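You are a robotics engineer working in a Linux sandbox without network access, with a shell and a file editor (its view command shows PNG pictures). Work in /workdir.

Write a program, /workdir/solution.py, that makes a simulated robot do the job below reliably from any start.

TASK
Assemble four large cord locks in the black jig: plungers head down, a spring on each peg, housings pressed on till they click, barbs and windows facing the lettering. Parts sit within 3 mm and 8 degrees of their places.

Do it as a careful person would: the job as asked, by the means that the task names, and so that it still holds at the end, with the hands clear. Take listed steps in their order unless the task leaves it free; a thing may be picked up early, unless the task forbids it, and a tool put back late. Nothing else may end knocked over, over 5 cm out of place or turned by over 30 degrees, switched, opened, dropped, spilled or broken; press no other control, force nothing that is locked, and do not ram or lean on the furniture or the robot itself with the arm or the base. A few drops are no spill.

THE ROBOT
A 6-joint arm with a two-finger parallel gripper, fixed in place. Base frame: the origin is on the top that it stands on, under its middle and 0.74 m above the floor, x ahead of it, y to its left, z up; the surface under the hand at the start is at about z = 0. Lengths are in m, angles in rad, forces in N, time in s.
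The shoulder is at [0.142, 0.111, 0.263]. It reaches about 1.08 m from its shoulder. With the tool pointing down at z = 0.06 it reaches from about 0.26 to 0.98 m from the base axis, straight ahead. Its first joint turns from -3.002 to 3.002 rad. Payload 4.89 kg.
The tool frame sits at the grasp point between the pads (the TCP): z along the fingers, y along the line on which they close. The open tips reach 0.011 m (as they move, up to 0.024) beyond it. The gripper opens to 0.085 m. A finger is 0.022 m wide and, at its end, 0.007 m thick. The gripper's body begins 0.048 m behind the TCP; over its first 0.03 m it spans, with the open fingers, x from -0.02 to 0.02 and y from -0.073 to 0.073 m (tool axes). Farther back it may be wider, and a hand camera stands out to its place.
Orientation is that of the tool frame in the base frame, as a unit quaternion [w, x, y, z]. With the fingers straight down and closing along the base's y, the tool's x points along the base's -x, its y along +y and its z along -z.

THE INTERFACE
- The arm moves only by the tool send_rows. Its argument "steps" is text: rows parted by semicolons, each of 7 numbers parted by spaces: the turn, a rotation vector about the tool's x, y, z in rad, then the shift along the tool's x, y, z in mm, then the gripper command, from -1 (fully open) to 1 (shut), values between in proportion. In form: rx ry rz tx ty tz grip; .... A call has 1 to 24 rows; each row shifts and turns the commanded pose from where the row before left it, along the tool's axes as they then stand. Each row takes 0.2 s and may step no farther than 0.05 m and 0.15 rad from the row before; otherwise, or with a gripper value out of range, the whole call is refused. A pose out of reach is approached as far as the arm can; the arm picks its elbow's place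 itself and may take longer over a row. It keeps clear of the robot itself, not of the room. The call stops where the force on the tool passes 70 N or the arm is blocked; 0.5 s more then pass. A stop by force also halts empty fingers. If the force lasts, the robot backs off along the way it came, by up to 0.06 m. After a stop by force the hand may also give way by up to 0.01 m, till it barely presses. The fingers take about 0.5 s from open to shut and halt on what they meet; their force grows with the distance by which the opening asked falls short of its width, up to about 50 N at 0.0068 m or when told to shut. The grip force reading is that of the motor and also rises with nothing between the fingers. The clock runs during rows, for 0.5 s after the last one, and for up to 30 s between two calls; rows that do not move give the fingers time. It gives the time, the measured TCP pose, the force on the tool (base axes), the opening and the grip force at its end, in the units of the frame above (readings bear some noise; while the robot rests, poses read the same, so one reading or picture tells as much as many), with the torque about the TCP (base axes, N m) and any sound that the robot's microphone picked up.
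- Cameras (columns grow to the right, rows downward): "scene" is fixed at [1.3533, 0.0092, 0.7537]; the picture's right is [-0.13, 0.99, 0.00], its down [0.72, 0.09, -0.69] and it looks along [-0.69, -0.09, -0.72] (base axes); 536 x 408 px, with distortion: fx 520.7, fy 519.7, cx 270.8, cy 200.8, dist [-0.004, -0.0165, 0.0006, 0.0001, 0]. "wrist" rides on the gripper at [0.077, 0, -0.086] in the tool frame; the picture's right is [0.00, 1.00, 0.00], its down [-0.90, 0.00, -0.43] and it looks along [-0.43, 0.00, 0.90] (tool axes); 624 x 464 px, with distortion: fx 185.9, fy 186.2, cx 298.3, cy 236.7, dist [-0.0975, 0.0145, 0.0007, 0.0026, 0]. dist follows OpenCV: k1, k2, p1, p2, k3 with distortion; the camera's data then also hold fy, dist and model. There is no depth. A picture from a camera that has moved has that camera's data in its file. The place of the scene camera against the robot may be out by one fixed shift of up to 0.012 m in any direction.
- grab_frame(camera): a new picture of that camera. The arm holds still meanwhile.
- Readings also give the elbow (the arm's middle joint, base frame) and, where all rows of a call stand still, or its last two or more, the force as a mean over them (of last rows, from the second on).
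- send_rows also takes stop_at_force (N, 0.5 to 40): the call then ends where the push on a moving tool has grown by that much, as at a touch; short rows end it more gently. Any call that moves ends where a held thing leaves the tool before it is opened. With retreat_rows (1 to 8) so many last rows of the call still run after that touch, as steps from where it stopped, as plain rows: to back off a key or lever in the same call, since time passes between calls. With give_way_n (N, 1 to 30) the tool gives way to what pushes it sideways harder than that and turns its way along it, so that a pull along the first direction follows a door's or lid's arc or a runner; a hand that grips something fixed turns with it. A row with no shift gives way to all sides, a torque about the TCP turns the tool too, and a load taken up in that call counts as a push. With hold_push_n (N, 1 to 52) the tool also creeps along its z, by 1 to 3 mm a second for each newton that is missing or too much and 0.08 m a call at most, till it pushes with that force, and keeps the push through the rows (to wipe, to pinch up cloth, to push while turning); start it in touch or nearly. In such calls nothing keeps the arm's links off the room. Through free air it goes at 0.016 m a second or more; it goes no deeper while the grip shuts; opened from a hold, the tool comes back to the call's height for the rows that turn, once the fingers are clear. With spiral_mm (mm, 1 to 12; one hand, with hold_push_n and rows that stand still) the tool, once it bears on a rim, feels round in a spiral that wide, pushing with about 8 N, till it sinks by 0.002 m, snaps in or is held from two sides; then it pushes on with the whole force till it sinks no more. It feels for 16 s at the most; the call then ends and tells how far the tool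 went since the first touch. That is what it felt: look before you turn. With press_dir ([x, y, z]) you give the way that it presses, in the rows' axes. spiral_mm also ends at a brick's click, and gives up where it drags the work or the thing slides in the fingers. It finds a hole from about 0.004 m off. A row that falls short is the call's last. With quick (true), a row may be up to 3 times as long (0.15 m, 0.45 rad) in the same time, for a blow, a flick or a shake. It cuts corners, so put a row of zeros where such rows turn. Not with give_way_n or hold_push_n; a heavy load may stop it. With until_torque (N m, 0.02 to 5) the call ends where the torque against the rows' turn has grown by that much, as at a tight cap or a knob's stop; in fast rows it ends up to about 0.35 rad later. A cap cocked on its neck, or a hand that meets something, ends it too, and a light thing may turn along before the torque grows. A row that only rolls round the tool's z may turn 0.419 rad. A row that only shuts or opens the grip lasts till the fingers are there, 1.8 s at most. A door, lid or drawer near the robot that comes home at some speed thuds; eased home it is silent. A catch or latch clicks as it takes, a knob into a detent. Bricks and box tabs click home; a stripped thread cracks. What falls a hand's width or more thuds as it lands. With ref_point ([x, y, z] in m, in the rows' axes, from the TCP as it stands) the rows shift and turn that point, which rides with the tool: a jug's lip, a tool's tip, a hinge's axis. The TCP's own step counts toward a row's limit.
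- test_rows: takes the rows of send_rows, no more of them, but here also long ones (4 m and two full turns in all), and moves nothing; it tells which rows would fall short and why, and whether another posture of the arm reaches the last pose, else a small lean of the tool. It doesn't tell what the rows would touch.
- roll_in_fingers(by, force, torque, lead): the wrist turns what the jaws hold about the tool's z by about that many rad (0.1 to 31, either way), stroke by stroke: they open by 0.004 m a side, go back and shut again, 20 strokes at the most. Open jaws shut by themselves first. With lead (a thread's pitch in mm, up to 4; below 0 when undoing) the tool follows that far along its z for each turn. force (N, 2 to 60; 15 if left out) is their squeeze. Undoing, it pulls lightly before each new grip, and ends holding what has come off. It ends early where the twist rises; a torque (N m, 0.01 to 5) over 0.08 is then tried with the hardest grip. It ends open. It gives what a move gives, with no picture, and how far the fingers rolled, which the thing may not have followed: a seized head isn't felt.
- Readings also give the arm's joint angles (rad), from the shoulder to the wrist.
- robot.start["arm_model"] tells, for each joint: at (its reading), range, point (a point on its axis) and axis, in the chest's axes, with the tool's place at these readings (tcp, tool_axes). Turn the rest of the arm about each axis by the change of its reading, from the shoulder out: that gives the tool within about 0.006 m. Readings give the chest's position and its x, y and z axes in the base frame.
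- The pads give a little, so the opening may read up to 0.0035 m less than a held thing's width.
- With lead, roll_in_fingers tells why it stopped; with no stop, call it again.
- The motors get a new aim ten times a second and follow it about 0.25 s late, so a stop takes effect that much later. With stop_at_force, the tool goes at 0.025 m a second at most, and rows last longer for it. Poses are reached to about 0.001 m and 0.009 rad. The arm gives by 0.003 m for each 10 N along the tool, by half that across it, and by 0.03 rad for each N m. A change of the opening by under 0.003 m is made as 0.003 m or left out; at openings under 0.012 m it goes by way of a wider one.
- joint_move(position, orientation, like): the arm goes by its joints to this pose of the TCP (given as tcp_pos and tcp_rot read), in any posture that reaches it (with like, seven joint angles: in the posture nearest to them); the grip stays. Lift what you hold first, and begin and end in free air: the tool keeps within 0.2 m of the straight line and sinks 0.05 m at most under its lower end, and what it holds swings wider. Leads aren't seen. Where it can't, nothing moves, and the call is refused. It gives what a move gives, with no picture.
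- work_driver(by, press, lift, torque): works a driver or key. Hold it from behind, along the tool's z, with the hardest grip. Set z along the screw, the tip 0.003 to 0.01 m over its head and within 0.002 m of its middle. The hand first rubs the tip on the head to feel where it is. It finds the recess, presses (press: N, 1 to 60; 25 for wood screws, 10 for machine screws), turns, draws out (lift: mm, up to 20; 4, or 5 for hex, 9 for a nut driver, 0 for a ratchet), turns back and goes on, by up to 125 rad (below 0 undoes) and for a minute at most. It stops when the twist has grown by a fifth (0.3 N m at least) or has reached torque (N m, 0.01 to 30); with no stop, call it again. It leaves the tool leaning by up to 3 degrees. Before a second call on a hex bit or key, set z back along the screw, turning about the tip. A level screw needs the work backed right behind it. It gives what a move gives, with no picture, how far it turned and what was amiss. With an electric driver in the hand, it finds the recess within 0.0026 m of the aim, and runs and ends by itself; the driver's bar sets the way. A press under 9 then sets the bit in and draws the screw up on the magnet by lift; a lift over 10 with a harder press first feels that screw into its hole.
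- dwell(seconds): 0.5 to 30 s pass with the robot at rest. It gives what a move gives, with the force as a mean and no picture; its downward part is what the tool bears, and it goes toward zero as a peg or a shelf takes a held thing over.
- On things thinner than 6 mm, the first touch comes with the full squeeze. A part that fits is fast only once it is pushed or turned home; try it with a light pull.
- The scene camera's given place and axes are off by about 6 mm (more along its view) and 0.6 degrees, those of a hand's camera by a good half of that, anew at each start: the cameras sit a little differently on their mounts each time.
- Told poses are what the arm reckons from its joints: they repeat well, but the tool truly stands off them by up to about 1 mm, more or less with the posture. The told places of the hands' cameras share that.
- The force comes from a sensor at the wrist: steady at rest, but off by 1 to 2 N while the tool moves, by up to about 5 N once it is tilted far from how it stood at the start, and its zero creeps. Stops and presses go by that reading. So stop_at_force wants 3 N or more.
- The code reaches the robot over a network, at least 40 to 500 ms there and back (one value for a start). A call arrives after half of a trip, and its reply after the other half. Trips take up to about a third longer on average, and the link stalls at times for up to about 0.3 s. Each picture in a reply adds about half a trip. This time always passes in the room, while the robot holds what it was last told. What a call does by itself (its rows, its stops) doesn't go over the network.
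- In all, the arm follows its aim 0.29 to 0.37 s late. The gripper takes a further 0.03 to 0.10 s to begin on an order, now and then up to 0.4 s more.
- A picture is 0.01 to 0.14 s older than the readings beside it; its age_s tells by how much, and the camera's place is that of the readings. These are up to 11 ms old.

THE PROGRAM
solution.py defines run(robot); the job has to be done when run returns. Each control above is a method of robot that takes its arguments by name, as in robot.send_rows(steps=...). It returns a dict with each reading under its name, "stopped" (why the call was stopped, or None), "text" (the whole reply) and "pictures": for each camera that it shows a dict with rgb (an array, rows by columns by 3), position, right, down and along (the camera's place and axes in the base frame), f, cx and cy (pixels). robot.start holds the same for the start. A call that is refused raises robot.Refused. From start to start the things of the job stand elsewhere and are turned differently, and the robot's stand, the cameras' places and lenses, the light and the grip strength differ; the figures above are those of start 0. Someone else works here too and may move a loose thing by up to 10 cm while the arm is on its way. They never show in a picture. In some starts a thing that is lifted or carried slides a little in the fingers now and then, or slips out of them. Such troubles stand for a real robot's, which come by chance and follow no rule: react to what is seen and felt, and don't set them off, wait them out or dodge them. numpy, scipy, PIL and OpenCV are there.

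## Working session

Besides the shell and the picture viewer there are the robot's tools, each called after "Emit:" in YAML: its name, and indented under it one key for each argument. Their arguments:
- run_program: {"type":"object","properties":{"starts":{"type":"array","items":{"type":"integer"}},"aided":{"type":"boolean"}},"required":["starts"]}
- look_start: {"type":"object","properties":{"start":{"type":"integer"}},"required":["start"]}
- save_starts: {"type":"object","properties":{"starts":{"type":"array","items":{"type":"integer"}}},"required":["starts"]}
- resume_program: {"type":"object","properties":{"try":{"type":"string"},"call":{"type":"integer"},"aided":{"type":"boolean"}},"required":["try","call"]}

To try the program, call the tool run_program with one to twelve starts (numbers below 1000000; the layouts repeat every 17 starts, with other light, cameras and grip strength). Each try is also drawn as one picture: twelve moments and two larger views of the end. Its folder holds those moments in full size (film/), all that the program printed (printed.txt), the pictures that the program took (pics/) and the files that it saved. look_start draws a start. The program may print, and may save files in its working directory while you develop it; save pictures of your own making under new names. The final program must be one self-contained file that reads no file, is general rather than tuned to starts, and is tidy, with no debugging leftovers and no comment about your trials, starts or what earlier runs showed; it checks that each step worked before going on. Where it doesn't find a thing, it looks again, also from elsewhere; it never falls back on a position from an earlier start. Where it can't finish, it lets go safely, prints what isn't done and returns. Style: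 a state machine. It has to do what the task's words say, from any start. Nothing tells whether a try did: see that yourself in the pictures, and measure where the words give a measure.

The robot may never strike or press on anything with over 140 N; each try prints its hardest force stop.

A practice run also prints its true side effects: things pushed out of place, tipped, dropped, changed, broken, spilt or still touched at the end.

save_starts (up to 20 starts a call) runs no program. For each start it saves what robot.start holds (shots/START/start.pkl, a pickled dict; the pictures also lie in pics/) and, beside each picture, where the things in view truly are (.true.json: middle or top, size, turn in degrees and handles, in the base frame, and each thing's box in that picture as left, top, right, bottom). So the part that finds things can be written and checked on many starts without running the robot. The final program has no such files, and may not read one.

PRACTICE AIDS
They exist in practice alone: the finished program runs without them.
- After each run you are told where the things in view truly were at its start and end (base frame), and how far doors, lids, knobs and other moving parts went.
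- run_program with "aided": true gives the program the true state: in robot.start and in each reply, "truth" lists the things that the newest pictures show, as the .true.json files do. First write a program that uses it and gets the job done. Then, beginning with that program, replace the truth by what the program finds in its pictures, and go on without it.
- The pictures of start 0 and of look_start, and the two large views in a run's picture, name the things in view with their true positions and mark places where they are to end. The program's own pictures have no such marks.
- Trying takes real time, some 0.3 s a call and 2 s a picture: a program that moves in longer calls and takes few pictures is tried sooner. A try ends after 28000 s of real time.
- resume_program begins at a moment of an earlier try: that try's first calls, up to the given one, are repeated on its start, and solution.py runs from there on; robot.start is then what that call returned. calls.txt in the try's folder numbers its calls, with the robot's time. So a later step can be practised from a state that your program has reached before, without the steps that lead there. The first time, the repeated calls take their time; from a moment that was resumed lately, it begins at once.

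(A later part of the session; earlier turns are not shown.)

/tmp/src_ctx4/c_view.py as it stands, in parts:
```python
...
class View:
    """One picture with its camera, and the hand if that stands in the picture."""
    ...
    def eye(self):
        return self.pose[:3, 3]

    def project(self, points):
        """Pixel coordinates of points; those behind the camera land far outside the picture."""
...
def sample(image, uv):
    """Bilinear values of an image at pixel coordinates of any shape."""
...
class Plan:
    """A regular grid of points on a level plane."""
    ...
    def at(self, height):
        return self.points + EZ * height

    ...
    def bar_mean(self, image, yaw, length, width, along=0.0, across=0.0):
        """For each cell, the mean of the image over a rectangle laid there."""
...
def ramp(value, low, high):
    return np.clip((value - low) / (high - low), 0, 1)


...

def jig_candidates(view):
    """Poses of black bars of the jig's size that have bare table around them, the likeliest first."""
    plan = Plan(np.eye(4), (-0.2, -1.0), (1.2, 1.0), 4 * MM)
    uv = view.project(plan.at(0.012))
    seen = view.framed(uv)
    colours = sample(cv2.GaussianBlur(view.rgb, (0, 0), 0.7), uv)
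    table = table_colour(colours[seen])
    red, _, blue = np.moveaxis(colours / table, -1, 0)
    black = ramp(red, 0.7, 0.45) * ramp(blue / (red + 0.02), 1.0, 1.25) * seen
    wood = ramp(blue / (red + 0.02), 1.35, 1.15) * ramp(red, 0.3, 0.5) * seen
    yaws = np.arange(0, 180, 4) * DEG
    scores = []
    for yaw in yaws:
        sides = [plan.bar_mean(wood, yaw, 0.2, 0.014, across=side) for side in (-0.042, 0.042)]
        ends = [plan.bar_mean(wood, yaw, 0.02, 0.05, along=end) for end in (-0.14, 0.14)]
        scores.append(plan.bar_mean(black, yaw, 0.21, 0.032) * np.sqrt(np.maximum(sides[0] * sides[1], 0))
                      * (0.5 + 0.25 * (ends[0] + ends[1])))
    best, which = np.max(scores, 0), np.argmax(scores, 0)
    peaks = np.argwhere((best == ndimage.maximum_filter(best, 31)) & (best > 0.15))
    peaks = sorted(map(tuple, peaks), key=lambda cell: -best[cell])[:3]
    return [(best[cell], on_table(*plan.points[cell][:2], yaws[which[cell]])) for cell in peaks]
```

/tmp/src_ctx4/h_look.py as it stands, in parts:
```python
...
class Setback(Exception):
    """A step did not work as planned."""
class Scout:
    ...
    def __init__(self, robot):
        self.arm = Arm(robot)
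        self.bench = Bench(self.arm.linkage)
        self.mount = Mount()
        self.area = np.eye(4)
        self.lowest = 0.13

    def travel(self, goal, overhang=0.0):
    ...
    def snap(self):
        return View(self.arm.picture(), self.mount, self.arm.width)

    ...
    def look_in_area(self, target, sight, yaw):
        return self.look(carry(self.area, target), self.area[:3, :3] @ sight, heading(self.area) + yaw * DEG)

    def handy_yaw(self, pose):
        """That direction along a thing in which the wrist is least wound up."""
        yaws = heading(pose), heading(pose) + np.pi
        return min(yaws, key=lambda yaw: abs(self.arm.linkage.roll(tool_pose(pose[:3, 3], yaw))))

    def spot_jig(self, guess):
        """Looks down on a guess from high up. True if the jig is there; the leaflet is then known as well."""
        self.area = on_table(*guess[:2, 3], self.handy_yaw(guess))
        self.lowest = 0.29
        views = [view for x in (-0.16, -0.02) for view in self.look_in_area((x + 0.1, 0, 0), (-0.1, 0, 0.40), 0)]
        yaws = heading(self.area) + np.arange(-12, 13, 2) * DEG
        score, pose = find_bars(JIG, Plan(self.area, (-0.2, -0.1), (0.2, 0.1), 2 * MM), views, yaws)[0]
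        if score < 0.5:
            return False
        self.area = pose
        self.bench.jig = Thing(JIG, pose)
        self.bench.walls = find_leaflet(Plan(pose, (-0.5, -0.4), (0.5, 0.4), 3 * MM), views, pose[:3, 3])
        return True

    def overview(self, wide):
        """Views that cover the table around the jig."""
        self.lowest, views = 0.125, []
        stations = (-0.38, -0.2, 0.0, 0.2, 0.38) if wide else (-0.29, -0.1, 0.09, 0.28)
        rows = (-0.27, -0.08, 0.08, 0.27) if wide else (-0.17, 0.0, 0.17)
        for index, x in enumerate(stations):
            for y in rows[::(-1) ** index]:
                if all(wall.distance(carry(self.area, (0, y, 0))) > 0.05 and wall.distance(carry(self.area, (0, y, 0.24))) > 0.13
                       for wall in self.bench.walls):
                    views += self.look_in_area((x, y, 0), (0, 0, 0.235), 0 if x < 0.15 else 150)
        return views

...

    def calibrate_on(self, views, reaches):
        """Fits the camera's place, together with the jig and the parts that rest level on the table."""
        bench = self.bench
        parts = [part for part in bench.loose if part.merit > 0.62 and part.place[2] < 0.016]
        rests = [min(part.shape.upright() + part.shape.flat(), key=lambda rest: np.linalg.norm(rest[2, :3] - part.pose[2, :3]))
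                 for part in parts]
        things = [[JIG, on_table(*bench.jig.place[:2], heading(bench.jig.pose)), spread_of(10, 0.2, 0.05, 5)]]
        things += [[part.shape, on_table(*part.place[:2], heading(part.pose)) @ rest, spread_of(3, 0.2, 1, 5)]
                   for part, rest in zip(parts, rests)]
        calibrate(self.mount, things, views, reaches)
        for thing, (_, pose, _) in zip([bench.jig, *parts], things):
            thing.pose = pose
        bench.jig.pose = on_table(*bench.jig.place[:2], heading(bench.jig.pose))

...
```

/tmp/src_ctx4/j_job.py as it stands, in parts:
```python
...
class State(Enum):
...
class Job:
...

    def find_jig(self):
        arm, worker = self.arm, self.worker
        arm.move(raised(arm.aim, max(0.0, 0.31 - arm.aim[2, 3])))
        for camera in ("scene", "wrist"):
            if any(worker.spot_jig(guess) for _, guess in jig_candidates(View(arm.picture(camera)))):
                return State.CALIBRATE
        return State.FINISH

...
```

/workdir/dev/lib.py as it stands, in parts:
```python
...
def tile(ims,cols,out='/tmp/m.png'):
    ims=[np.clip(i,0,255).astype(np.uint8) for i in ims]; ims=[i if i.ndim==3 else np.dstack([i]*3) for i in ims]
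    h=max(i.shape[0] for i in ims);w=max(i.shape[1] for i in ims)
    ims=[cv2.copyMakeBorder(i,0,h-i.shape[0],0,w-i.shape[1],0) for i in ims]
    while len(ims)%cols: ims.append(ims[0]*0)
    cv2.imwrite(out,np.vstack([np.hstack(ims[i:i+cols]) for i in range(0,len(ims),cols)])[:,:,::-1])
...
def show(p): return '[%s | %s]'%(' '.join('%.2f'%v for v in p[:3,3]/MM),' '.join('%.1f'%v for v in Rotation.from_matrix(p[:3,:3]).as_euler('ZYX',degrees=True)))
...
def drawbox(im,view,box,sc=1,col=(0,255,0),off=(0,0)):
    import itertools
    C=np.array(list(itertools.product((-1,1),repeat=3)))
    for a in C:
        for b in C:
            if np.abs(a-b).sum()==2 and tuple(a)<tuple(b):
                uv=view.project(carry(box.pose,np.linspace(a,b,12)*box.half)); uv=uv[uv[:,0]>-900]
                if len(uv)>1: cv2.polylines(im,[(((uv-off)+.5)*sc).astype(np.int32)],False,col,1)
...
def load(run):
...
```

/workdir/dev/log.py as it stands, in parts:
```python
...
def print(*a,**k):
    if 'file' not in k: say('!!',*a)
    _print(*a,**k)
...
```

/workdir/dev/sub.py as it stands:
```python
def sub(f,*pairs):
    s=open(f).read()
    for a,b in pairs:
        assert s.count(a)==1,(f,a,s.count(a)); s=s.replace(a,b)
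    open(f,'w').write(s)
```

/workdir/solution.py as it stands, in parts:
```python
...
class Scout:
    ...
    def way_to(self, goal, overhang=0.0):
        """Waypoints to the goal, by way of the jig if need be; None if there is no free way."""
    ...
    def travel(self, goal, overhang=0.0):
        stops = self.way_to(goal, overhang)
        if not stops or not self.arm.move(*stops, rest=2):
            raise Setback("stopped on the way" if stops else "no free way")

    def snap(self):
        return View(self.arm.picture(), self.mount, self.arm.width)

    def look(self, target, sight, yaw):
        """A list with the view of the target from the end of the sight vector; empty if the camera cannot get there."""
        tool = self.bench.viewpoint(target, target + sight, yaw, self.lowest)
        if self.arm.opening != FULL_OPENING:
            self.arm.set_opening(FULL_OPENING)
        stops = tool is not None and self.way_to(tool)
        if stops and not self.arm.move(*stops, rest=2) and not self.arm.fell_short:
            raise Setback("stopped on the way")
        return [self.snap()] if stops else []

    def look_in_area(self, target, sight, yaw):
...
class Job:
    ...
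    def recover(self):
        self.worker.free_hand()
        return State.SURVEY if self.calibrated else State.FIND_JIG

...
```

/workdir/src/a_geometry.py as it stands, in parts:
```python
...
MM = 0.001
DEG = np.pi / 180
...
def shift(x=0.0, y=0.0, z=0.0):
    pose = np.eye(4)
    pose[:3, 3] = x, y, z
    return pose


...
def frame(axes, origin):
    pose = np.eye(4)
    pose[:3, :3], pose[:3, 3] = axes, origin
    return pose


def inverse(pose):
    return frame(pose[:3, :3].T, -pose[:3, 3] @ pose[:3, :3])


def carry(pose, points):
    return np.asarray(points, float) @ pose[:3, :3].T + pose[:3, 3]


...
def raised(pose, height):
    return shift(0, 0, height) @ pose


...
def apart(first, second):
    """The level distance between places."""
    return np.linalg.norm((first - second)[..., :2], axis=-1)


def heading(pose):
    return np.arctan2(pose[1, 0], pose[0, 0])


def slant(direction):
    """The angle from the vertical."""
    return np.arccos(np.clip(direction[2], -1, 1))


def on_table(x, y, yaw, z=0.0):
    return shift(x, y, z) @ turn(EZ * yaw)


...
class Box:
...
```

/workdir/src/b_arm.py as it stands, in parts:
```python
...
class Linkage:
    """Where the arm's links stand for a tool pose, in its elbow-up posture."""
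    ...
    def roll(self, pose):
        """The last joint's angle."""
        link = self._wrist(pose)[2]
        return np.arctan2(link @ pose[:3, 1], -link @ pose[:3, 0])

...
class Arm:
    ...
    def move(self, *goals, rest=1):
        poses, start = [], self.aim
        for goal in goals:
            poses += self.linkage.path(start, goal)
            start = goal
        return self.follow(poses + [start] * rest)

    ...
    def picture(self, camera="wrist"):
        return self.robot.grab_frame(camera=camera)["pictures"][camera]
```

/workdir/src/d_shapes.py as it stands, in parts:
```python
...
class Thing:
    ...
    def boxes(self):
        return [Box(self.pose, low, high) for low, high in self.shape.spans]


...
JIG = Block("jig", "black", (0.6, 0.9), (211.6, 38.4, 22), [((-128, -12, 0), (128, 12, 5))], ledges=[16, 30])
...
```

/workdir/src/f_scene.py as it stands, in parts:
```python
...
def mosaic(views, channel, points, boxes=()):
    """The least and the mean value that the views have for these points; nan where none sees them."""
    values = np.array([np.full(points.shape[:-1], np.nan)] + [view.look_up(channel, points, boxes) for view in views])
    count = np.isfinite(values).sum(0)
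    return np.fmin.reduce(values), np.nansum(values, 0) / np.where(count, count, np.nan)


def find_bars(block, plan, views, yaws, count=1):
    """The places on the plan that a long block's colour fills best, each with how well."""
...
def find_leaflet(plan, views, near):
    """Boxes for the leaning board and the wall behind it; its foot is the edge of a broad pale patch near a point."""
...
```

```bash
cd /workdir; cat > /tmp/a.py <<'E'
exec(open('/workdir/dev/lib.py').read())
J={}
rows=[]
for s in range(1000,1060):
    d=pickle.load(open(f'shots/{s}/start.pkl','rb'))
    T=[t for c in('scene','wrist') for t in (lambda j:j if isinstance(j,list) else j.get('things',j))(json.load(open(f'shots/{s}/pics/000_{c}.true.json')))]
    for t in T:
        if t['name']=='housing rack': J[s%17]=on_table(*t['centre'][:2],t['yaw']*DEG)@shift(0,-.09)
    rows.append((s,d))
pickle.dump(J,open('dev/jigs.pkl','wb'))
for s,d in sorted(rows,key=lambda r:r[0]%17):
    w,x,y,z=d['tcp_rot']; P=frame(Rotation.from_quat([x,y,z,w]).as_matrix(),d['tcp_pos']); j=J.get(s%17,np.eye(4))
    L=Linkage(d)
    print(s%17,s,'jig',(j[:2,3]/MM).round(),'tcp in jig',(carry(inverse(j),P[:3,3])/MM).round(),'yaw %.0f tilt %.0f roll %.0f'%(heading(P)/DEG,slant(-P[:3,2])/DEG,L.roll(P)/DEG),'scene',(carry(inverse(j),d['pictures']['scene']['position'])/MM).round())
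E
python /tmp/a.py
```

```text
0 1003 jig [ 751. -145.] tcp in jig [408. 290. 286.] yaw 180 tilt 0 roll -72 scene [ 706. -618.  543.]
0 1020 jig [ 751. -145.] tcp in jig [ 222. -174.  322.] yaw 180 tilt 0 roll -13 scene [ 465. -608.  687.]
0 1037 jig [ 751. -145.] tcp in jig [159. 101. 281.] yaw 180 tilt 0 roll -38 scene [ 534. -426.  761.]
0 1054 jig [ 751. -145.] tcp in jig [406. 294. 330.] yaw 180 tilt 0 roll -72 scene [ 557. -579.  780.]
1 1004 jig [0. 0.] tcp in jig [ 436. -146.  275.] yaw 180 tilt 0 roll -41 scene [1163.  320.  756.]
1 1021 jig [0. 0.] tcp in jig [ 419. -171.  314.] yaw 180 tilt 0 roll -45 scene [1243.  372.  631.]
1 1038 jig [0. 0.] tcp in jig [ 436. -385.  306.] yaw 180 tilt 0 roll -60 scene [1131.  154.  861.]
1 1055 jig [0. 0.] tcp in jig [446. 271. 320.] yaw 180 tilt 0 roll 19 scene [ 554.  125. 1009.]
2 1005 jig [0. 0.] tcp in jig [ 424. -156.  246.] yaw 180 tilt 0 roll -43 scene [1242.  483.  454.]
2 1022 jig [0. 0.] tcp in jig [502. 111. 329.] yaw 180 tilt 0 roll -3 scene [1110.  411.  722.]
2 1039 jig [0. 0.] tcp in jig [ 342. -446.  324.] yaw -180 tilt 0 roll -72 scene [ 558.  184. 1038.]
2 1056 jig [0. 0.] tcp in jig [556.  41. 255.] yaw 180 tilt 0 roll -11 scene [1238.  336.  664.]
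3 1006 jig [0. 0.] tcp in jig [ 515. -282.  244.] yaw -180 tilt 0 roll -46 scene [1296.  197.  707.]
3 1023 jig [0. 0.] tcp in jig [492. -95. 279.] yaw 180 tilt 0 roll -30 scene [1260.  218.  733.]
3 1040 jig [0. 0.] tcp in jig [577.   9. 346.] yaw 180 tilt 0 roll -14 scene [1214.  203.  781.]
3 1057 jig [0. 0.] tcp in jig [614. -60. 336.] yaw -180 tilt 0 roll -20 scene [207. 350. 646.]
4 1007 jig [0. 0.] tcp in jig [437. 106. 270.] yaw 180 tilt 0 roll -4 scene [1166.  303.  684.]
4 1024 jig [0. 0.] tcp in jig [ 246. -371.  254.] yaw 180 tilt 0 roll -82 scene [1314.   68.  634.]
4 1041 jig [0. 0.] tcp in jig [ 390. -370.  306.] yaw 180 tilt 0 roll -64 scene [222. 265. 785.]
4 1058 jig [0. 0.] tcp in jig [445. 119. 286.] yaw 180 tilt 0 roll -2 scene [1208.  -26.  797.]
5 1008 jig [ 703. -145.] tcp in jig [271. 132. 331.] yaw 180 tilt 0 roll -53 scene [ 464. -415.  825.]
5 1025 jig [ 703. -145.] tcp in jig [ 233. -157.  313.] yaw 180 tilt 0 roll -17 scene [-581. -361.  742.]
5 1042 jig [ 703. -145.] tcp in jig [256. -48. 276.] yaw -180 tilt 0 roll -34 scene [-648. -604.  408.]
5 1059 jig [ 703. -145.] tcp in jig [ 67. -63. 245.] yaw 180 tilt 0 roll -21 scene [-411. -449.  839.]
6 1009 jig [0. 0.] tcp in jig [ 325. -450.  279.] yaw 180 tilt 0 roll -74 scene [1182.  201.  649.]
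6 1026 jig [0. 0.] tcp in jig [550. -16. 289.] yaw 180 tilt 0 roll -18 scene [1075.  126.  759.]
6 1043 jig [0. 0.] tcp in jig [ 236. -548.  288.] yaw 180 tilt 0 roll -86 scene [1256.  310.  417.]
7 1010 jig [ 703. -145.] tcp in jig [ 110. -231.  312.] yaw 180 tilt 0 roll -5 scene [-616. -489.  650.]
7 1027 jig [ 703. -145.] tcp in jig [ 97. -52. 312.] yaw 180 tilt 0 roll -24 scene [-487. -583.  705.]
7 1044 jig [ 703. -145.] tcp in jig [ 198. -356.  315.] yaw 180 tilt 0 roll 10 scene [-553. -499.  712.]
8 1011 jig [0. 0.] tcp in jig [ 393. -266.  344.] yaw 180 tilt 0 roll -57 scene [253. 296. 862.]
8 1028 jig [0. 0.] tcp in jig [ 475. -134.  298.] yaw 180 tilt 0 roll -36 scene [1167.  347.  809.]
8 1045 jig [0. 0.] tcp in jig [ 380. -329.  293.] yaw 180 tilt 0 roll -63 scene [1345.  526.  399.]
9 1012 jig [ 515. -303.] tcp in jig [ -2.  44. 338.] yaw -180 tilt 0 roll -50 scene [-703. -250.  620.]
9 1029 jig [ 515. -303.] tcp in jig [109. -95. 283.] yaw 180 tilt 0 roll -53 scene [-639. -447.  591.]
9 1046 jig [ 515. -303.] tcp in jig [ -10. -452.  305.] yaw 180 tilt 0 roll 2 scene [ 529. -430.  596.]
10 1013 jig [0. 0.] tcp in jig [ 441. -415.  299.] yaw 180 tilt 0 roll -61 scene [ 90. 284. 605.]
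10 1030 jig [0. 0.] tcp in jig [ 409. -465.  312.] yaw 180 tilt 0 roll -66 scene [ 519.   51. 1026.]
10 1047 jig [0. 0.] tcp in jig [460.  38. 285.] yaw -180 tilt 0 roll -14 scene [1112.  187.  806.]
11 1014 jig [0. 0.] tcp in jig [167. 550. 246.] yaw 180 tilt 0 roll 65 scene [ 553. 1397.  326.]
11 1031 jig [0. 0.] tcp in jig [502.  43. 288.] yaw -180 tilt 0 roll -12 scene [ 408. 1239.  703.]
11 1048 jig [0. 0.] tcp in jig [ 74. 542. 276.] yaw 180 tilt 0 roll 74 scene [-399.  293.  376.]
12 1015 jig [ 653. -145.] tcp in jig [ 121. -359.  342.] yaw 180 tilt 0 roll 9 scene [-590. -554.  607.]
12 1032 jig [ 653. -145.] tcp in jig [ 218. -346.  327.] yaw 180 tilt 0 roll 10 scene [-547. -407.  728.]
12 1049 jig [ 653. -145.] tcp in jig [170.  -7. 266.] yaw 180 tilt 0 roll -36 scene [-584. -396.  729.]
13 1016 jig [ 603. -295.] tcp in jig [317. 135. 244.] yaw 180 tilt 0 roll -78 scene [-659. -249.  638.]
13 1033 jig [ 603. -295.] tcp in jig [122.  32. 326.] yaw 180 tilt 0 roll -52 scene [-405. -344.  850.]
13 1050 jig [ 603. -295.] tcp in jig [342. 279. 302.] yaw 180 tilt 0 roll -83 scene [-754. -293.  482.]
14 1000 jig [ 671. -220.] tcp in jig [185. 136. 272.] yaw 180 tilt 0 roll -54 scene [ 423. -535.  743.]
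14 1017 jig [ 671. -220.] tcp in jig [ 113. -330.  334.] yaw 180 tilt 0 roll -4 scene [-754. -396.  425.]
14 1034 jig [ 671. -220.] tcp in jig [ 209. -468.  341.] yaw 180 tilt 0 roll 14 scene [-467. -546.  787.]
14 1051 jig [ 671. -220.] tcp in jig [296. -14. 279.] yaw 180 tilt 0 roll -56 scene [ 437. -380.  870.]
15 1001 jig [ 653. -245.] tcp in jig [  78. -495.  313.] yaw 180 tilt 0 roll 12 scene [ -80. -356.  971.]
15 1018 jig [ 653. -245.] tcp in jig [328.  95. 320.] yaw -180 tilt 0 roll -70 scene [  23. -324.  963.]
15 1035 jig [ 653. -245.] tcp in jig [  55. -455.  323.] yaw 180 tilt 0 roll 8 scene [  11. -340.  952.]
15 1052 jig [ 653. -245.] tcp in jig [148.  75. 349.] yaw -180 tilt 0 roll -50 scene [ 361. -252.  778.]
16 1002 jig [ 653. -295.] tcp in jig [ 242. -427.  287.] yaw 180 tilt 0 roll -0 scene [-592. -173.  794.]
16 1019 jig [ 653. -295.] tcp in jig [248. 174. 321.] yaw 180 tilt 0 roll -67 scene [-611. -633.  498.]
16 1036 jig [ 653. -295.] tcp in jig [  77. -111.  271.] yaw 180 tilt 0 roll -34 scene [-527. -245.  840.]
16 1053 jig [ 653. -295.] tcp in jig [  94. -488.  315.] yaw 180 tilt 0 roll 7 scene [ 623. -720.  354.]
```

```bash
cd /workdir && python - <<'E'
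exec(open('dev/lib.py').read())
import re,os
J={}
for f in sorted(glob.glob('runs/02[3-9]_start*/log.txt')):
    s=int(re.search(r'start(\d+)',f)[1])
    m=re.search(r'jig \[(\S+) (\S+) \S+ \| (\S+)',open(f).read())
    if m: J[s%17]=on_table(float(m[1])*MM,float(m[2])*MM,float(m[3])*DEG)
print(sorted(J)); pickle.dump(J,open('dev/jigs.pkl','wb'))
exec(open('dev/sub.py').read())
src=open('src/c_view.py').read(); old=src[src.index('def jig_candidates'):]
sub('src/c_view.py',(old,'''def jig_candidates(views):
    """Scores and poses of black bars of the jig's size that have wide bare table around them, the likeliest first."""
    plan = Plan(np.eye(4), (-0.1, -0.9), (1.1, 0.9), 4 * MM)
    points, sums = plan.at(0.012), 0.0
    for view in views:
        uv, sight = view.project(points), points - view.eye
        red, _, blue = np.moveaxis(sample(cv2.GaussianBlur(view.rgb, (0, 0), 0.7), uv) / view.table, -1, 0)
        cool = blue / (red + 0.02)
        sharpness = view.focal[0] * sight[..., 2] ** 2 / np.linalg.norm(sight, axis=-1) ** 3
        sums += sample(view.unobstructed, uv) * sharpness * np.array(
            [ramp(red, 0.7, 0.45) * ramp(cool, 1.0, 1.25), ramp(cool, 1.35, 1.15) * ramp(red, 0.3, 0.5), np.ones(plan.shape)])
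    black, wood = sums[:2] / (sums[2] + 1)
    yaws = np.arange(0, 180, 6) * DEG
    scores = []
    for yaw in yaws:
        sides = [plan.bar_mean(wood, yaw, 0.2, 0.014, across=side) for side in (-0.042, 0.042)]
        ends = [plan.bar_mean(wood, yaw, 0.02, 0.05, along=end) for end in (-0.14, 0.14)]
        scores.append(plan.bar_mean(black, yaw, 0.21, 0.032) * np.sqrt(np.maximum(sides[0] * sides[1], 0))
                      * (0.5 + 0.25 * (ends[0] + ends[1])))
    surround = cv2.blur(wood * (sums[2] > 1), (75, 75)) / (cv2.blur(1.0 * (sums[2] > 1), (75, 75)) + 0.02)
    best, which = np.max(scores, 0) * ramp(surround, 0.45, 0.7), np.argmax(scores, 0)
    peaks = np.argwhere((best == ndimage.maximum_filter(best, 31)) & (best > 0.05))
    peaks = sorted(map(tuple, peaks), key=lambda cell: -best[cell])[:3]
    return [(best[cell], on_table(*plan.points[cell][:2], yaws[which[cell]])) for cell in peaks]


'''))
E
cat > dev/t_jig.py <<'E'
exec(open('/workdir/dev/lib.py').read())
J=pickle.load(open('dev/jigs.pkl','rb')); out=[]
for s in range(int(sys.argv[1]),int(sys.argv[2])):
    d=pickle.load(open(f'shots/{s}/start.pkl','rb')); P=d['pictures']; j=J[s%17]
    V=[View(P['scene']),View(P['wrist'],None,.085)]; line=[]
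    for vs_ in (V,V[:1],V[1:]):
        C=jig_candidates(vs_)
        good=[c for c,p in C if apart(p[:3,3],j[:3,3])<.1]; bad=[c for c,p in C if apart(p[:3,3],j[:3,3])>=.1]
        line.append('%.2f/%.2f'%(max(good,default=0),max(bad,default=0)))
    print(s,*line,end=' | ' if s%3!=2 else '\n')
E
time python dev/t_jig.py 1000 1060
```

```text
[0, 1, 2, 3, 4, 5, 6, 7, 8, 9, 10, 11, 12, 13, 14, 15, 16]
1000 0.60/0.00 0.95/0.00 0.17/0.05 | 1001 0.76/0.10 0.81/0.00 0.61/0.10
1002 0.75/0.21 0.81/0.15 0.37/0.21 | 1003 0.71/0.16 0.71/0.14 0.00/0.16 | 1004 0.74/0.09 0.87/0.06 0.39/0.07
1005 0.51/0.16 0.58/0.17 0.39/0.12 | 1006 0.58/0.14 0.89/0.14 0.15/0.14 | 1007 0.78/0.11 0.87/0.14 0.00/0.37
1008 0.64/0.08 0.85/0.10 0.32/0.14 | 1009 0.70/0.12 0.78/0.12 0.00/0.20 | 1010 0.75/0.11 0.77/0.11 0.67/0.08
1011 0.59/0.21 0.80/0.00 0.22/0.21 | 1012 0.56/0.10 0.89/0.11 0.46/0.09 | 1013 0.84/0.07 0.97/0.07 0.18/0.06
1014 0.00/0.29 0.00/0.27 0.00/0.18 | 1015 0.72/0.12 0.85/0.11 0.80/0.11 | 1016 0.78/0.15 0.90/0.12 0.00/0.21
1017 0.43/0.43 0.38/0.43 0.75/0.18 | 1018 0.64/0.23 0.76/0.33 0.29/0.23 | 1019 0.48/0.14 0.72/0.15 0.13/0.15
1020 0.80/0.19 0.84/0.14 0.41/0.19 | 1021 0.72/0.13 0.90/0.06 0.45/0.13 | 1022 0.65/0.14 0.77/0.12 0.38/0.15
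1023 0.76/0.14 0.88/0.14 0.62/0.07 | 1024 0.72/0.12 0.78/0.12 0.00/0.14 | 1025 0.76/0.17 0.84/0.14 0.40/0.17
1026 0.67/0.31 0.72/0.32 0.61/0.08 | 1027 0.70/0.15 0.83/0.15 0.65/0.05 | 1028 0.61/0.16 0.79/0.16 0.52/0.10
1029 0.68/0.12 0.85/0.09 0.69/0.09 | 1030 0.84/0.16 0.87/0.00 0.00/0.16 | 1031 0.54/0.14 0.73/0.14 0.34/0.08
1032 0.77/0.19 0.91/0.15 0.40/0.19 | 1033 0.62/0.24 0.74/0.23 0.53/0.09 | 1034 0.83/0.18 0.92/0.11 0.41/0.18
1035 0.73/0.18 0.78/0.00 0.56/0.18 | 1036 0.62/0.30 0.76/0.31 0.62/0.22 | 1037 0.59/0.00 0.86/0.00 0.39/0.14
1038 0.86/0.13 0.92/0.13 0.00/0.07 | 1039 0.78/0.15 0.78/0.00 0.00/0.15 | 1040 0.75/0.13 0.86/0.13 0.71/0.06
1041 0.54/0.14 0.89/0.00 0.15/0.14 | 1042 0.45/0.09 0.58/0.06 0.48/0.07 | 1043 0.57/0.19 0.57/0.07 0.00/0.20
1044 0.72/0.14 0.81/0.14 0.60/0.00 | 1045 0.43/0.28 0.42/0.18 0.00/0.29 | 1046 0.63/0.16 0.91/0.06 0.61/0.16
1047 0.89/0.23 0.94/0.22 0.00/0.30 | 1048 0.49/0.16 0.49/0.47 0.00/0.10 | 1049 0.73/0.15 0.94/0.14 0.69/0.05
1050 0.80/0.13 0.81/0.11 0.00/0.22 | 1051 0.70/0.20 0.78/0.23 0.38/0.18 | 1052 0.66/0.08 0.85/0.00 0.47/0.08
1053 0.47/0.25 0.37/0.18 0.44/0.14 | 1054 0.84/0.18 0.84/0.09 0.00/0.18 | 1055 0.77/0.12 0.82/0.06 0.32/0.12
1056 0.72/0.18 0.78/0.10 0.38/0.18 | 1057 0.68/0.27 0.86/0.20 0.55/0.27 | 1058 0.74/0.14 0.77/0.12 0.38/0.14
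1059 0.69/0.26 0.89/0.35 0.56/0.11 | 
real	3m1.767s
user	3m0.287s
sys	0m1.561s
```

```bash
cd /workdir && cat > /tmp/a.py <<'E'
exec(open('/workdir/dev/lib.py').read())
J=pickle.load(open('dev/jigs.pkl','rb')); ims=[]
for s in (1014,1017,1019,1006):
    d=pickle.load(open(f'shots/{s}/start.pkl','rb')); P=d['pictures']; j=J[s%17]
    V=[View(P['scene']),View(P['wrist'],None,.085)]
    C=jig_candidates(V); print(s,[(round(float(c),2),show(p)) for c,p in C],V[0].table,V[1].table)
    for v in V:
        im=v.rgb.copy(); drawbox(im,v,Box(j,(-.13,-.04,0),(.13,.04,0)),col=(0,0,255))
        for c,p in C[:2]: drawbox(im,v,Thing(JIG,p).boxes()[0])
        ims.append(cv2.resize(im,None,fx=.75,fy=.75))
tile(ims,4)
E
python /tmp/a.py
```

```text
1014 [(0.29, '[608.00 524.00 0.00 | 66.0 0.0 0.0]'), (0.18, '[472.00 384.00 0.00 | 18.0 0.0 0.0]'), (0.13, '[200.00 88.00 0.00 | 48.0 0.0 0.0]')] [81. 60. 46.] [104.  80.  61.]
1017 [(0.43, '[48.00 -456.00 0.00 | 18.0 0.0 0.0]'), (0.43, '[688.00 -232.00 0.00 | 0.0 0.0 0.0]'), (0.31, '[180.00 -268.00 0.00 | 18.0 0.0 0.0]')] [115.  94.  77.] [73. 53. 41.]
1019 [(0.48, '[680.00 -284.00 0.00 | 0.0 0.0 0.0]'), (0.14, '[180.00 -204.00 0.00 | 150.0 0.0 0.0]'), (0.09, '[184.00 -48.00 0.00 | 30.0 0.0 0.0]')] [86. 63. 43.] [106.  81.  62.]
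1006 [(0.58, '[740.00 -152.00 0.00 | 0.0 0.0 0.0]'), (0.14, '[164.00 -444.00 0.00 | 30.0 0.0 0.0]'), (0.11, '[124.00 104.00 0.00 | 18.0 0.0 0.0]')] [88. 60. 40.] [94. 66. 51.]
```

View /tmp/m.png

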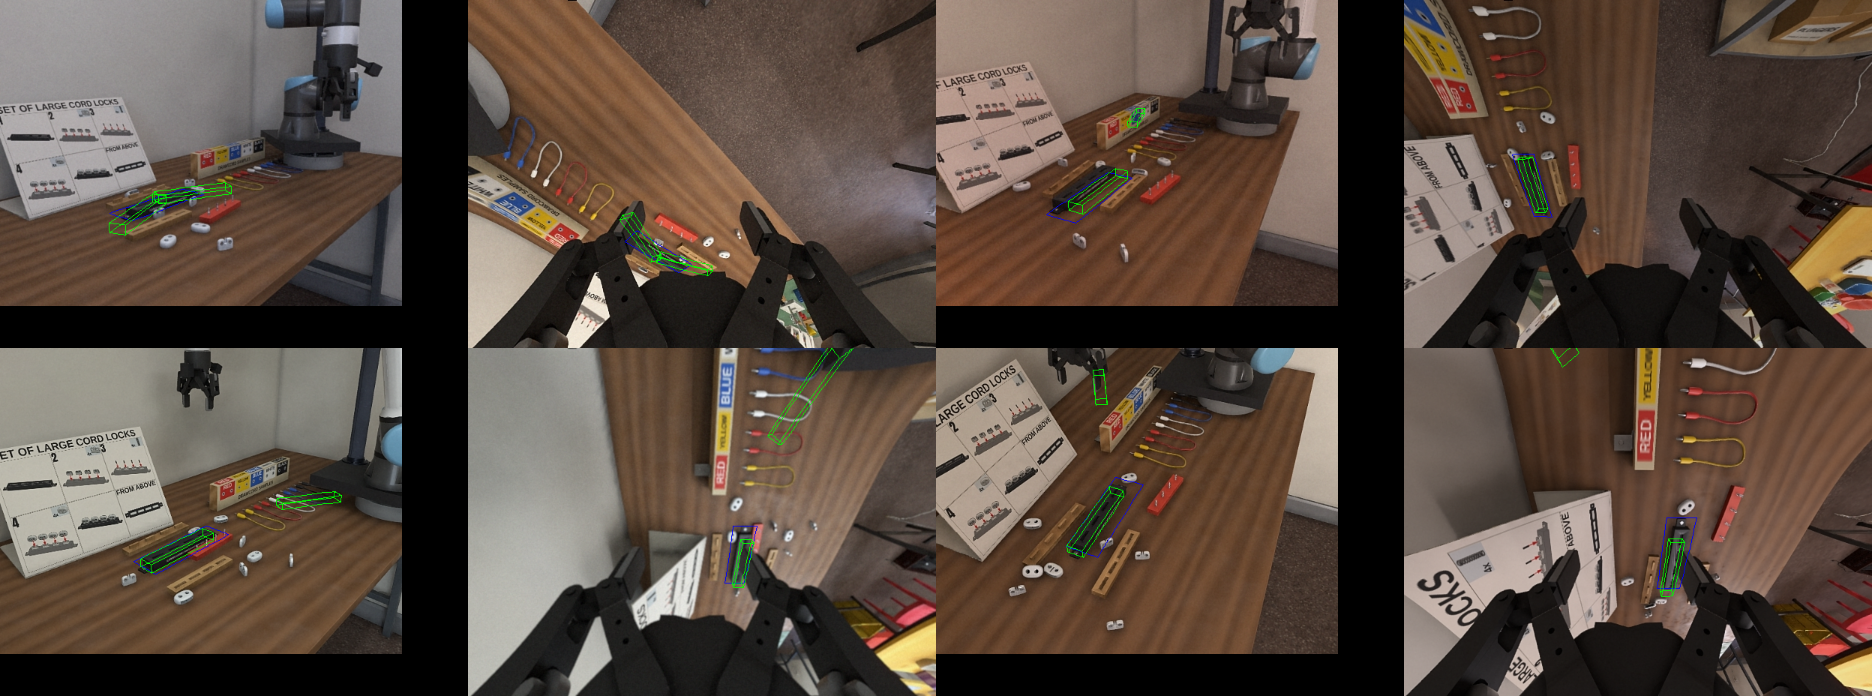

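```bash
cd /workdir && python - <<'E'
exec(open('dev/sub.py').read())
sub('src/c_view.py',
('''def jig_candidates(views):
    """Scores and poses of black bars of the jig's size that have wide bare table around them, the likeliest first."""''',
'''def guess_jig(views, ruled_out):
    """The pose of what looks most like a black bar of the jig's size, in the arm's range and with wide bare table around."""'''),
('''    best, which = np.max(scores, 0) * ramp(surround, 0.45, 0.7), np.argmax(scores, 0)
    peaks = np.argwhere((best == ndimage.maximum_filter(best, 31)) & (best > 0.05))
    peaks = sorted(map(tuple, peaks), key=lambda cell: -best[cell])[:3]
    return [(best[cell], on_table(*plan.points[cell][:2], yaws[which[cell]])) for cell in peaks]
''','''    allowed = np.all([np.abs(np.linalg.norm(points, axis=-1) - 0.68) < 0.3, *(apart(points, place) > 0.12 for place in ruled_out)], 0)
    scores = (np.array(scores) + 0.01) * ramp(surround, 0.45, 0.7) * allowed
    which, *cell = np.unravel_index(scores.argmax(), scores.shape)
    return on_table(*plan.points[tuple(cell)][:2], yaws[which])
'''))
src=open('src/h_look.py').read(); old=src[src.index('    def spot_jig'):src.index('    def overview')]
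sub('src/h_look.py',(old,'''    def seek_jig(self):
        """Steps towards the likeliest place, looking anew with both cameras after each step. True once the jig is found."""
        arm, views = self.arm, []
        arm.move(raised(arm.aim, max(0.0, 0.32 - arm.aim[2, 3])))
        for _ in range(12):
            views.append(self.snap())
            guess = guess_jig([View(arm.picture("scene")), *views], self.ruled_out)
            way = (guess - arm.aim)[:3, 3] * (1, 1, 0)
            self.ruled_out.append(guess[:3, 3])
            if np.linalg.norm(way) > 0.2 or len(views) == 1:
                self.travel(shift(*way * 0.17 / max(np.linalg.norm(way), 0.17)) @ arm.aim)
                self.ruled_out.pop()
            elif self.spot_jig(guess):
                return True
        return False

    def spot_jig(self, guess):
        """Looks down on a guess from high up. True if the jig is there; the leaflet is then known as well."""
        self.lowest, views = 0.29, []
        for _ in range(2):
            self.area = on_table(*guess[:2, 3], self.handy_yaw(guess))
            views += [view for x in (-0.06, 0.08) for view in self.look_in_area((x, 0, 0), (-0.1, 0, 0.40), 0)]
            score, guess = find_bars(JIG, Plan(self.area, (-0.25, -0.2), (0.25, 0.2), 2 * MM), views, np.arange(0, 180, 2) * DEG)[0]
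            if score < 0.5:
                return False
            if apart(guess[:3, 3], self.area[:3, 3]) < 0.05 and abs(guess[:3, 0] @ self.area[:3, 1]) < 0.25:
                break
        self.area = on_table(*guess[:2, 3], self.handy_yaw(guess))
        self.bench.jig = Thing(JIG, self.area)
        self.bench.walls = find_leaflet(Plan(self.area, (-0.5, -0.4), (0.5, 0.4), 3 * MM), views, guess[:3, 3])
        return True

'''),
('''        self.area = np.eye(4)
''','''        self.area, self.ruled_out = np.eye(4), []
'''))
src=open('src/j_job.py').read(); old=src[src.index('    def find_jig'):src.index('    def calibrate')]
sub('src/j_job.py',(old,'''    def find_jig(self):
        if self.worker.seek_jig():
            return State.CALIBRATE
        print("The jig was not found.")
        return State.FINISH

'''),
('''        return State.SURVEY if self.calibrated else State.FIND_JIG''','''        return State.SURVEY if self.calibrated else State.CALIBRATE if self.bench.jig else State.FIND_JIG'''))
E
cat > /tmp/a.py <<'E'
exec(open('/workdir/dev/lib.py').read())
import re
for run in ('029_start68','029_start79','029_start84','024_start43','029_start78','028_start53'):
    d=load(run); W=[x for x in d['shots'] if x['name'].startswith('find_jig') and x['view'].rgb.shape[1]>600]
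    print(run,'walls',[(carry(inverse(d['jig']),(p@shift(-h[0]))[:3,3])/MM).round() for p,h in d['walls']])
    plan=Plan(d['jig'],(-.3,0),(.35,.7),5*MM)
    f=np.nan_to_num(mosaic([x['view'] for x in W[-2:]],'foreign',plan.at(0))[0],nan=2)<.9
    print('  bare table up to',[int(np.max(np.nonzero(f[:,c])[0],initial=0)*5) for c in range(0,130,10)])
E
python /tmp/a.py
```

```text
029_start68 walls [array([-63., 203., -24.]), array([ 41., 339., 500.])]
  bare table up to [165, 170, 165, 160, 155, 150, 305, 295, 390, 385, 385, 385, 385]
029_start79 walls [array([-44., 217., -24.]), array([-12., 364., 500.])]
  bare table up to [150, 150, 170, 170, 170, 175, 175, 175, 175, 390, 385, 385, 385]
029_start84 walls [array([-69., 190., -24.]), array([ 40., 325., 500.])]
  bare table up to [165, 160, 155, 150, 145, 140, 135, 435, 385, 385, 385, 385, 385]
024_start43 walls [array([-59., 203., -24.]), array([ -5., 350., 500.])]
  bare table up to [175, 160, 160, 160, 160, 165, 165, 165, 165, 165, 390, 390, 385]
029_start78 walls [array([-16., 216., -24.]), array([  3., 363., 500.])]
  bare table up to [160, 165, 160, 160, 160, 165, 165, 165, 510, 165, 170, 390, 385]
028_start53 walls [array([-18., 220., -24.]), array([  1., 366., 500.])]
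  bare table up to [310, 220, 175, 175, 260, 245, 175, 175, 345, 175, 180, 385, 390]
```

```bash
cd /workdir && awk '$1>=380 && $1<=640' runs/029_start78/log.txt | grep -v "NEW.*cord" | cut -c1-170 | grep -v "== recover\|== survey"; grep -h "pick w4.3.*tilt [1-9]\|pick w18" runs/02*/log.txt | sort | uniq -c | head
```

```text
 383  786 NEW large lock spring [0.633, -0.209, 0.002] 76.0 90
 400  820 [('s', 0.9, 522, -156), ('h', 0.89, 860, -310), ('h', 0.85, 954, -131), ('h', 0.87, 855, -198), ('h', 0.86, 847, -70), ('s', 0.53, 633, -209)]
 407  845 insp spring [521.7 -155.5 23.0 | -92.8 0.0 0.0] 0.90 lead 1.7 gr 14 true [ 521 -155   23] y177 t0 d[-0.7  0.5  0. ]
 407  845 == fit 2 spring
 407  845 pick w4.3 o16.3 tilt 0 camz 0.00 held [0.0 0.0 25.2 | 180.0 0.0 180.0] under 24.0
 414  860    lifted w 5.0 [522.0 -155.7 43.6 | -92.9 -0.3 0.2] true [ 522 -155   43] y177 t1 d[ 0.   0.7 -0.6]
 416  865    carried w 5.0 [677.4 -244.5 61.0 | -0.1 -0.1 0.2] true [ 676 -245   61] y-90 t1 d[-1.4 -0.5  0. ]
 422  877    feel left 2.6 under 40.7 xy [-0.08 -0.02] F [ 0.6 -0.2  0.2] 
 430  890    feel left 3.8 under 47.3 xy [0.2  0.08] F [ 1.1 -0.8  0. ] 
 432  893 seated spring True [0.0 0.0 0.0 | 180.0 0.0 0.0] 0.87 lead 1.7 true [ 676 -245   61] y-90 t1 d[-1.   0.2 22.5]
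 440  910 insp spring [633.3 -209.4 2.2 | 165.3 90.0 0.0] 0.83 lead 1.7 gr 0 true [ 633 -209    2] y76 t90 d[-0.3  0.4 -0.2]
 440  910 == move 3 spring
 440  910 pick w18.0 o26.0 tilt 0 camz -0.00 held [8.0 0.0 22.5 | -90.0 -90.0 0.0] under 0.7
 447  940    feel left 2.9 under 0.4 xy [-0.51 -0.25] F [ 0.1 -0.1  0.1] 
 454  950    lifted w 17.5 [633.1 -209.3 23.0 | 165.5 90.0 0.0] true [ 633 -209   23] y76 t90 d[-0.1  0.3 -0. ]
 455  954    STOP stopped in row 20: the held thing left the tool; the commanded pose is now the measured one [] w 0.0 None
 455  954 !! move: stopped on the way
 463  965 NEW large lock spring [0.645, -0.092, 0.002] 146.0 90
 480 1000 [('h', 0.9, 860, -311), ('h', 0.86, 955, -131), ('h', 0.87, 856, -197), ('h', 0.86, 848, -70), ('s', 0.68, 646, -92), ('s', 0.44, 732, -243), ('s', 0.4, 795, -2
 489 1034 insp spring [645.5 -92.1 2.2 | 55.7 90.0 0.0] 0.79 lead 1.7 gr 0 true [645 -92   2] y146 t90 d[-0.5  0.1 -0.2]
 489 1034 == fit 3 spring
 489 1034 pick w4.3 o16.3 tilt 45 camz -0.71 held [4.3 -0.0 28.6 | 0.0 -45.0 180.0] under 0.5
 496 1051    feel left 2.7 under 0.2 xy [0.33 0.06] F [ 1.2 -0.7  1.6] 
 498 1054 !! fit: the spring is not in the fingers as it should be
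 507 1071 NEW large lock spring [0.665, -0.13, 0.002] 174.0 90
 524 1106 [('h', 0.89, 860, -310), ('h', 0.85, 954, -131), ('h', 0.87, 855, -197), ('h', 0.85, 847, -70), ('s', 0.67, 666, -131)]
 532 1142 insp spring [665.6 -130.2 2.2 | 84.7 90.0 0.0] 0.78 lead 1.7 gr 0 true [ 665 -130    2] y174 t90 d[-0.6  0.2 -0.2]
 532 1142 == fit 3 spring
 532 1142 pick w4.3 o16.3 tilt 45 camz -0.71 held [4.3 0.0 28.6 | 0.0 -45.0 180.0] under 0.5
 537 1155    feel left 2.7 under 0.2 xy [-0.1   0.43] F [0.7 0.2 0.7] 
 543 1165 !! fit: the spring is not in the fingers as it should be
 552 1181 NEW large lock spring [0.662, -0.133, 0.002] 150.0 90
 569 1215 [('h', 0.9, 860, -311), ('h', 0.87, 855, -198), ('h', 0.85, 954, -131), ('h', 0.87, 847, -70), ('s', 0.69, 663, -134)]
 577 1249 insp spring [662.9 -133.8 2.2 | 60.0 90.0 0.0] 0.80 lead 1.7 gr 0 true [ 662 -133    2] y150 t90 d[-0.9  0.8 -0.2]
 577 1249 == fit 3 spring
 577 1249 pick w4.3 o16.3 tilt 45 camz -0.71 held [4.3 0.0 28.6 | 0.0 -45.0 180.0] under 0.5
 583 1265    feel left 2.8 under 0.3 xy [-0.07  0.06] F [ 1.1 -0.3  3.6] 
 587 1269    lifted w 5.0 [662.8 -133.6 22.5 | 121.7 89.8 61.4] true [ 663 -133   22] y148 t90 d[ 0.2  0.6 -0.5]
 590 1278    carried w 5.0 [624.9 -245.7 61.5 | 89.9 -0.1 0.1] true [ 624 -246   62] y180 t2 d[-0.9 -0.3  0.5]
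 594 1287    feel left 2.3 under 31.2 xy [-0.13 -0.37] F [ 2.5 -2.9 -2.2] 
 604 1307    feel left 3.8 under 47.3 xy [ 0.56 -0.38] F [-0.1 -1.   0.5] 
 606 1310 seated spring True [0.0 0.0 0.0 | -90.0 0.0 0.0] 0.06 lead 1.7 true [ 624 -246   62] y180 t2 d[-1.1 -0.8 23.5]
 613 1323 insp housing [859.3 -310.3 7.1 | 138.7 0.0 90.0] 0.88 lead 2.0 gr 0 true [ 859 -310    7] y139 t90 d[-0.3  0.3 -0.1]
 613 1323 == move 0 housing
 613 1323 pick w43.2 o55.2 tilt 0 camz 0.00 held [0.0 0.0 16.0 | 90.0 0.0 -90.0] under 1.1
 617 1336    there True 0.90 [-0.19 -0.46 -0.01]
 620 1344    feel left 2.6 under 0.1 xy [ 0.03 -0.33] F [ 1.1 -1.7  0.2] 
 624 1350    lifted w 43.2 [859.5 -310.1 27.2 | 138.6 0.0 90.0] true [ 859 -310   27] y139 t90 d[-0.5  0.1 -0.2]
 627 1358    carried w 43.2 [744.3 -69.7 42.1 | 120.1 0.3 89.9] true [746 -69  41] y124 t90 d[ 1.7  0.7 -1.1]
 629 1364    feel left 5.9 under 1.7 xy [ 0.32 -0.25] F [ 0.3 -0.6  0.5] 
 635 1374 NEW large lock housing [0.744, -0.064, 0.007] 125.0 90
 639 1381 insp housing [744.7 -63.9 7.1 | 124.6 0.0 90.0] 0.77 lead 1.9 gr 0 true [744 -64   7] y125 t90 d[-0.7 -0.1 -0.1]
 639 1381 == move 0 housing
 639 1381 pick w43.2 o55.2 tilt 55 camz 0.82 held [-6.5 -0.0 17.5 | 90.0 0.0 -145.0] under 0.8
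      1  440  910 pick w18.0 o26.0 tilt 0 camz -0.00 held [8.0 0.0 22.5 | -90.0 -90.0 0.0] under 0.7
      1  489 1034 pick w4.3 o16.3 tilt 45 camz -0.71 held [4.3 -0.0 28.6 | 0.0 -45.0 180.0] under 0.5
      1  532 1142 pick w4.3 o16.3 tilt 45 camz -0.71 held [4.3 0.0 28.6 | 0.0 -45.0 180.0] under 0.5
      1  577 1249 pick w4.3 o16.3 tilt 45 camz -0.71 held [4.3 0.0 28.6 | 0.0 -45.0 180.0] under 0.5
```

```bash
cd /workdir && python - <<'E'
exec(open('dev/sub.py').read())
sub('src/h_look.py',
('''            self.ruled_out.append(guess[:3, 3])
            if np.linalg.norm(way) > 0.2 or len(views) == 1:
                self.travel(shift(*way * 0.17 / max(np.linalg.norm(way), 0.17)) @ arm.aim)
                self.ruled_out.pop()
            elif self.spot_jig(guess):
                return True
        return False
''','''            if np.linalg.norm(way) > 0.2 or len(views) == 1:
                self.travel(shift(*way * 0.17 / max(np.linalg.norm(way), 0.17)) @ arm.aim)
            elif self.spot_jig(guess):
                return True
            else:
                self.ruled_out.append(guess[:3, 3])
        return False
'''),
('''        stops = self.way_to(goal, overhang)
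        if not stops or not self.arm.move(*stops, rest=2):
            raise Setback("stopped on the way" if stops else "no free way")
''','''        stops = self.way_to(goal, overhang)
        if not stops:
            raise Setback("no free way")
        self.go(stops)

    def go(self, stops):
        """Runs through the waypoints. Where the arm bumps into something, that place is shunned from then on."""
        if not self.arm.move(*stops, rest=2) and not self.arm.fell_short:
            if "left the tool" in self.arm.reading["stopped"]:
                raise Setback("the part has slipped from the fingers")
            self.bench.bumps.append(self.arm.pose)
            raise Setback("stopped on the way")
'''),
('''        if stops and not self.arm.move(*stops, rest=2) and not self.arm.fell_short:
            raise Setback("stopped on the way")
        return [self.snap()] if stops else []
''','''        if not stops:
            return []
        self.go(stops)
        return [self.snap()]
'''))
sub('src/j_job.py',('''State.CALIBRATE if self.bench.jig else State.FIND_JIG''','State.FIND_JIG'))
E
grep -n "fell_short" src/*.py
```

```text
src/b_arm.py:132:    def fell_short(self):
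src/b_arm.py:154:            if self.reading["stopped"] or self.fell_short:
src/h_look.py:40:        if not self.arm.move(*stops, rest=2) and not self.arm.fell_short:
```

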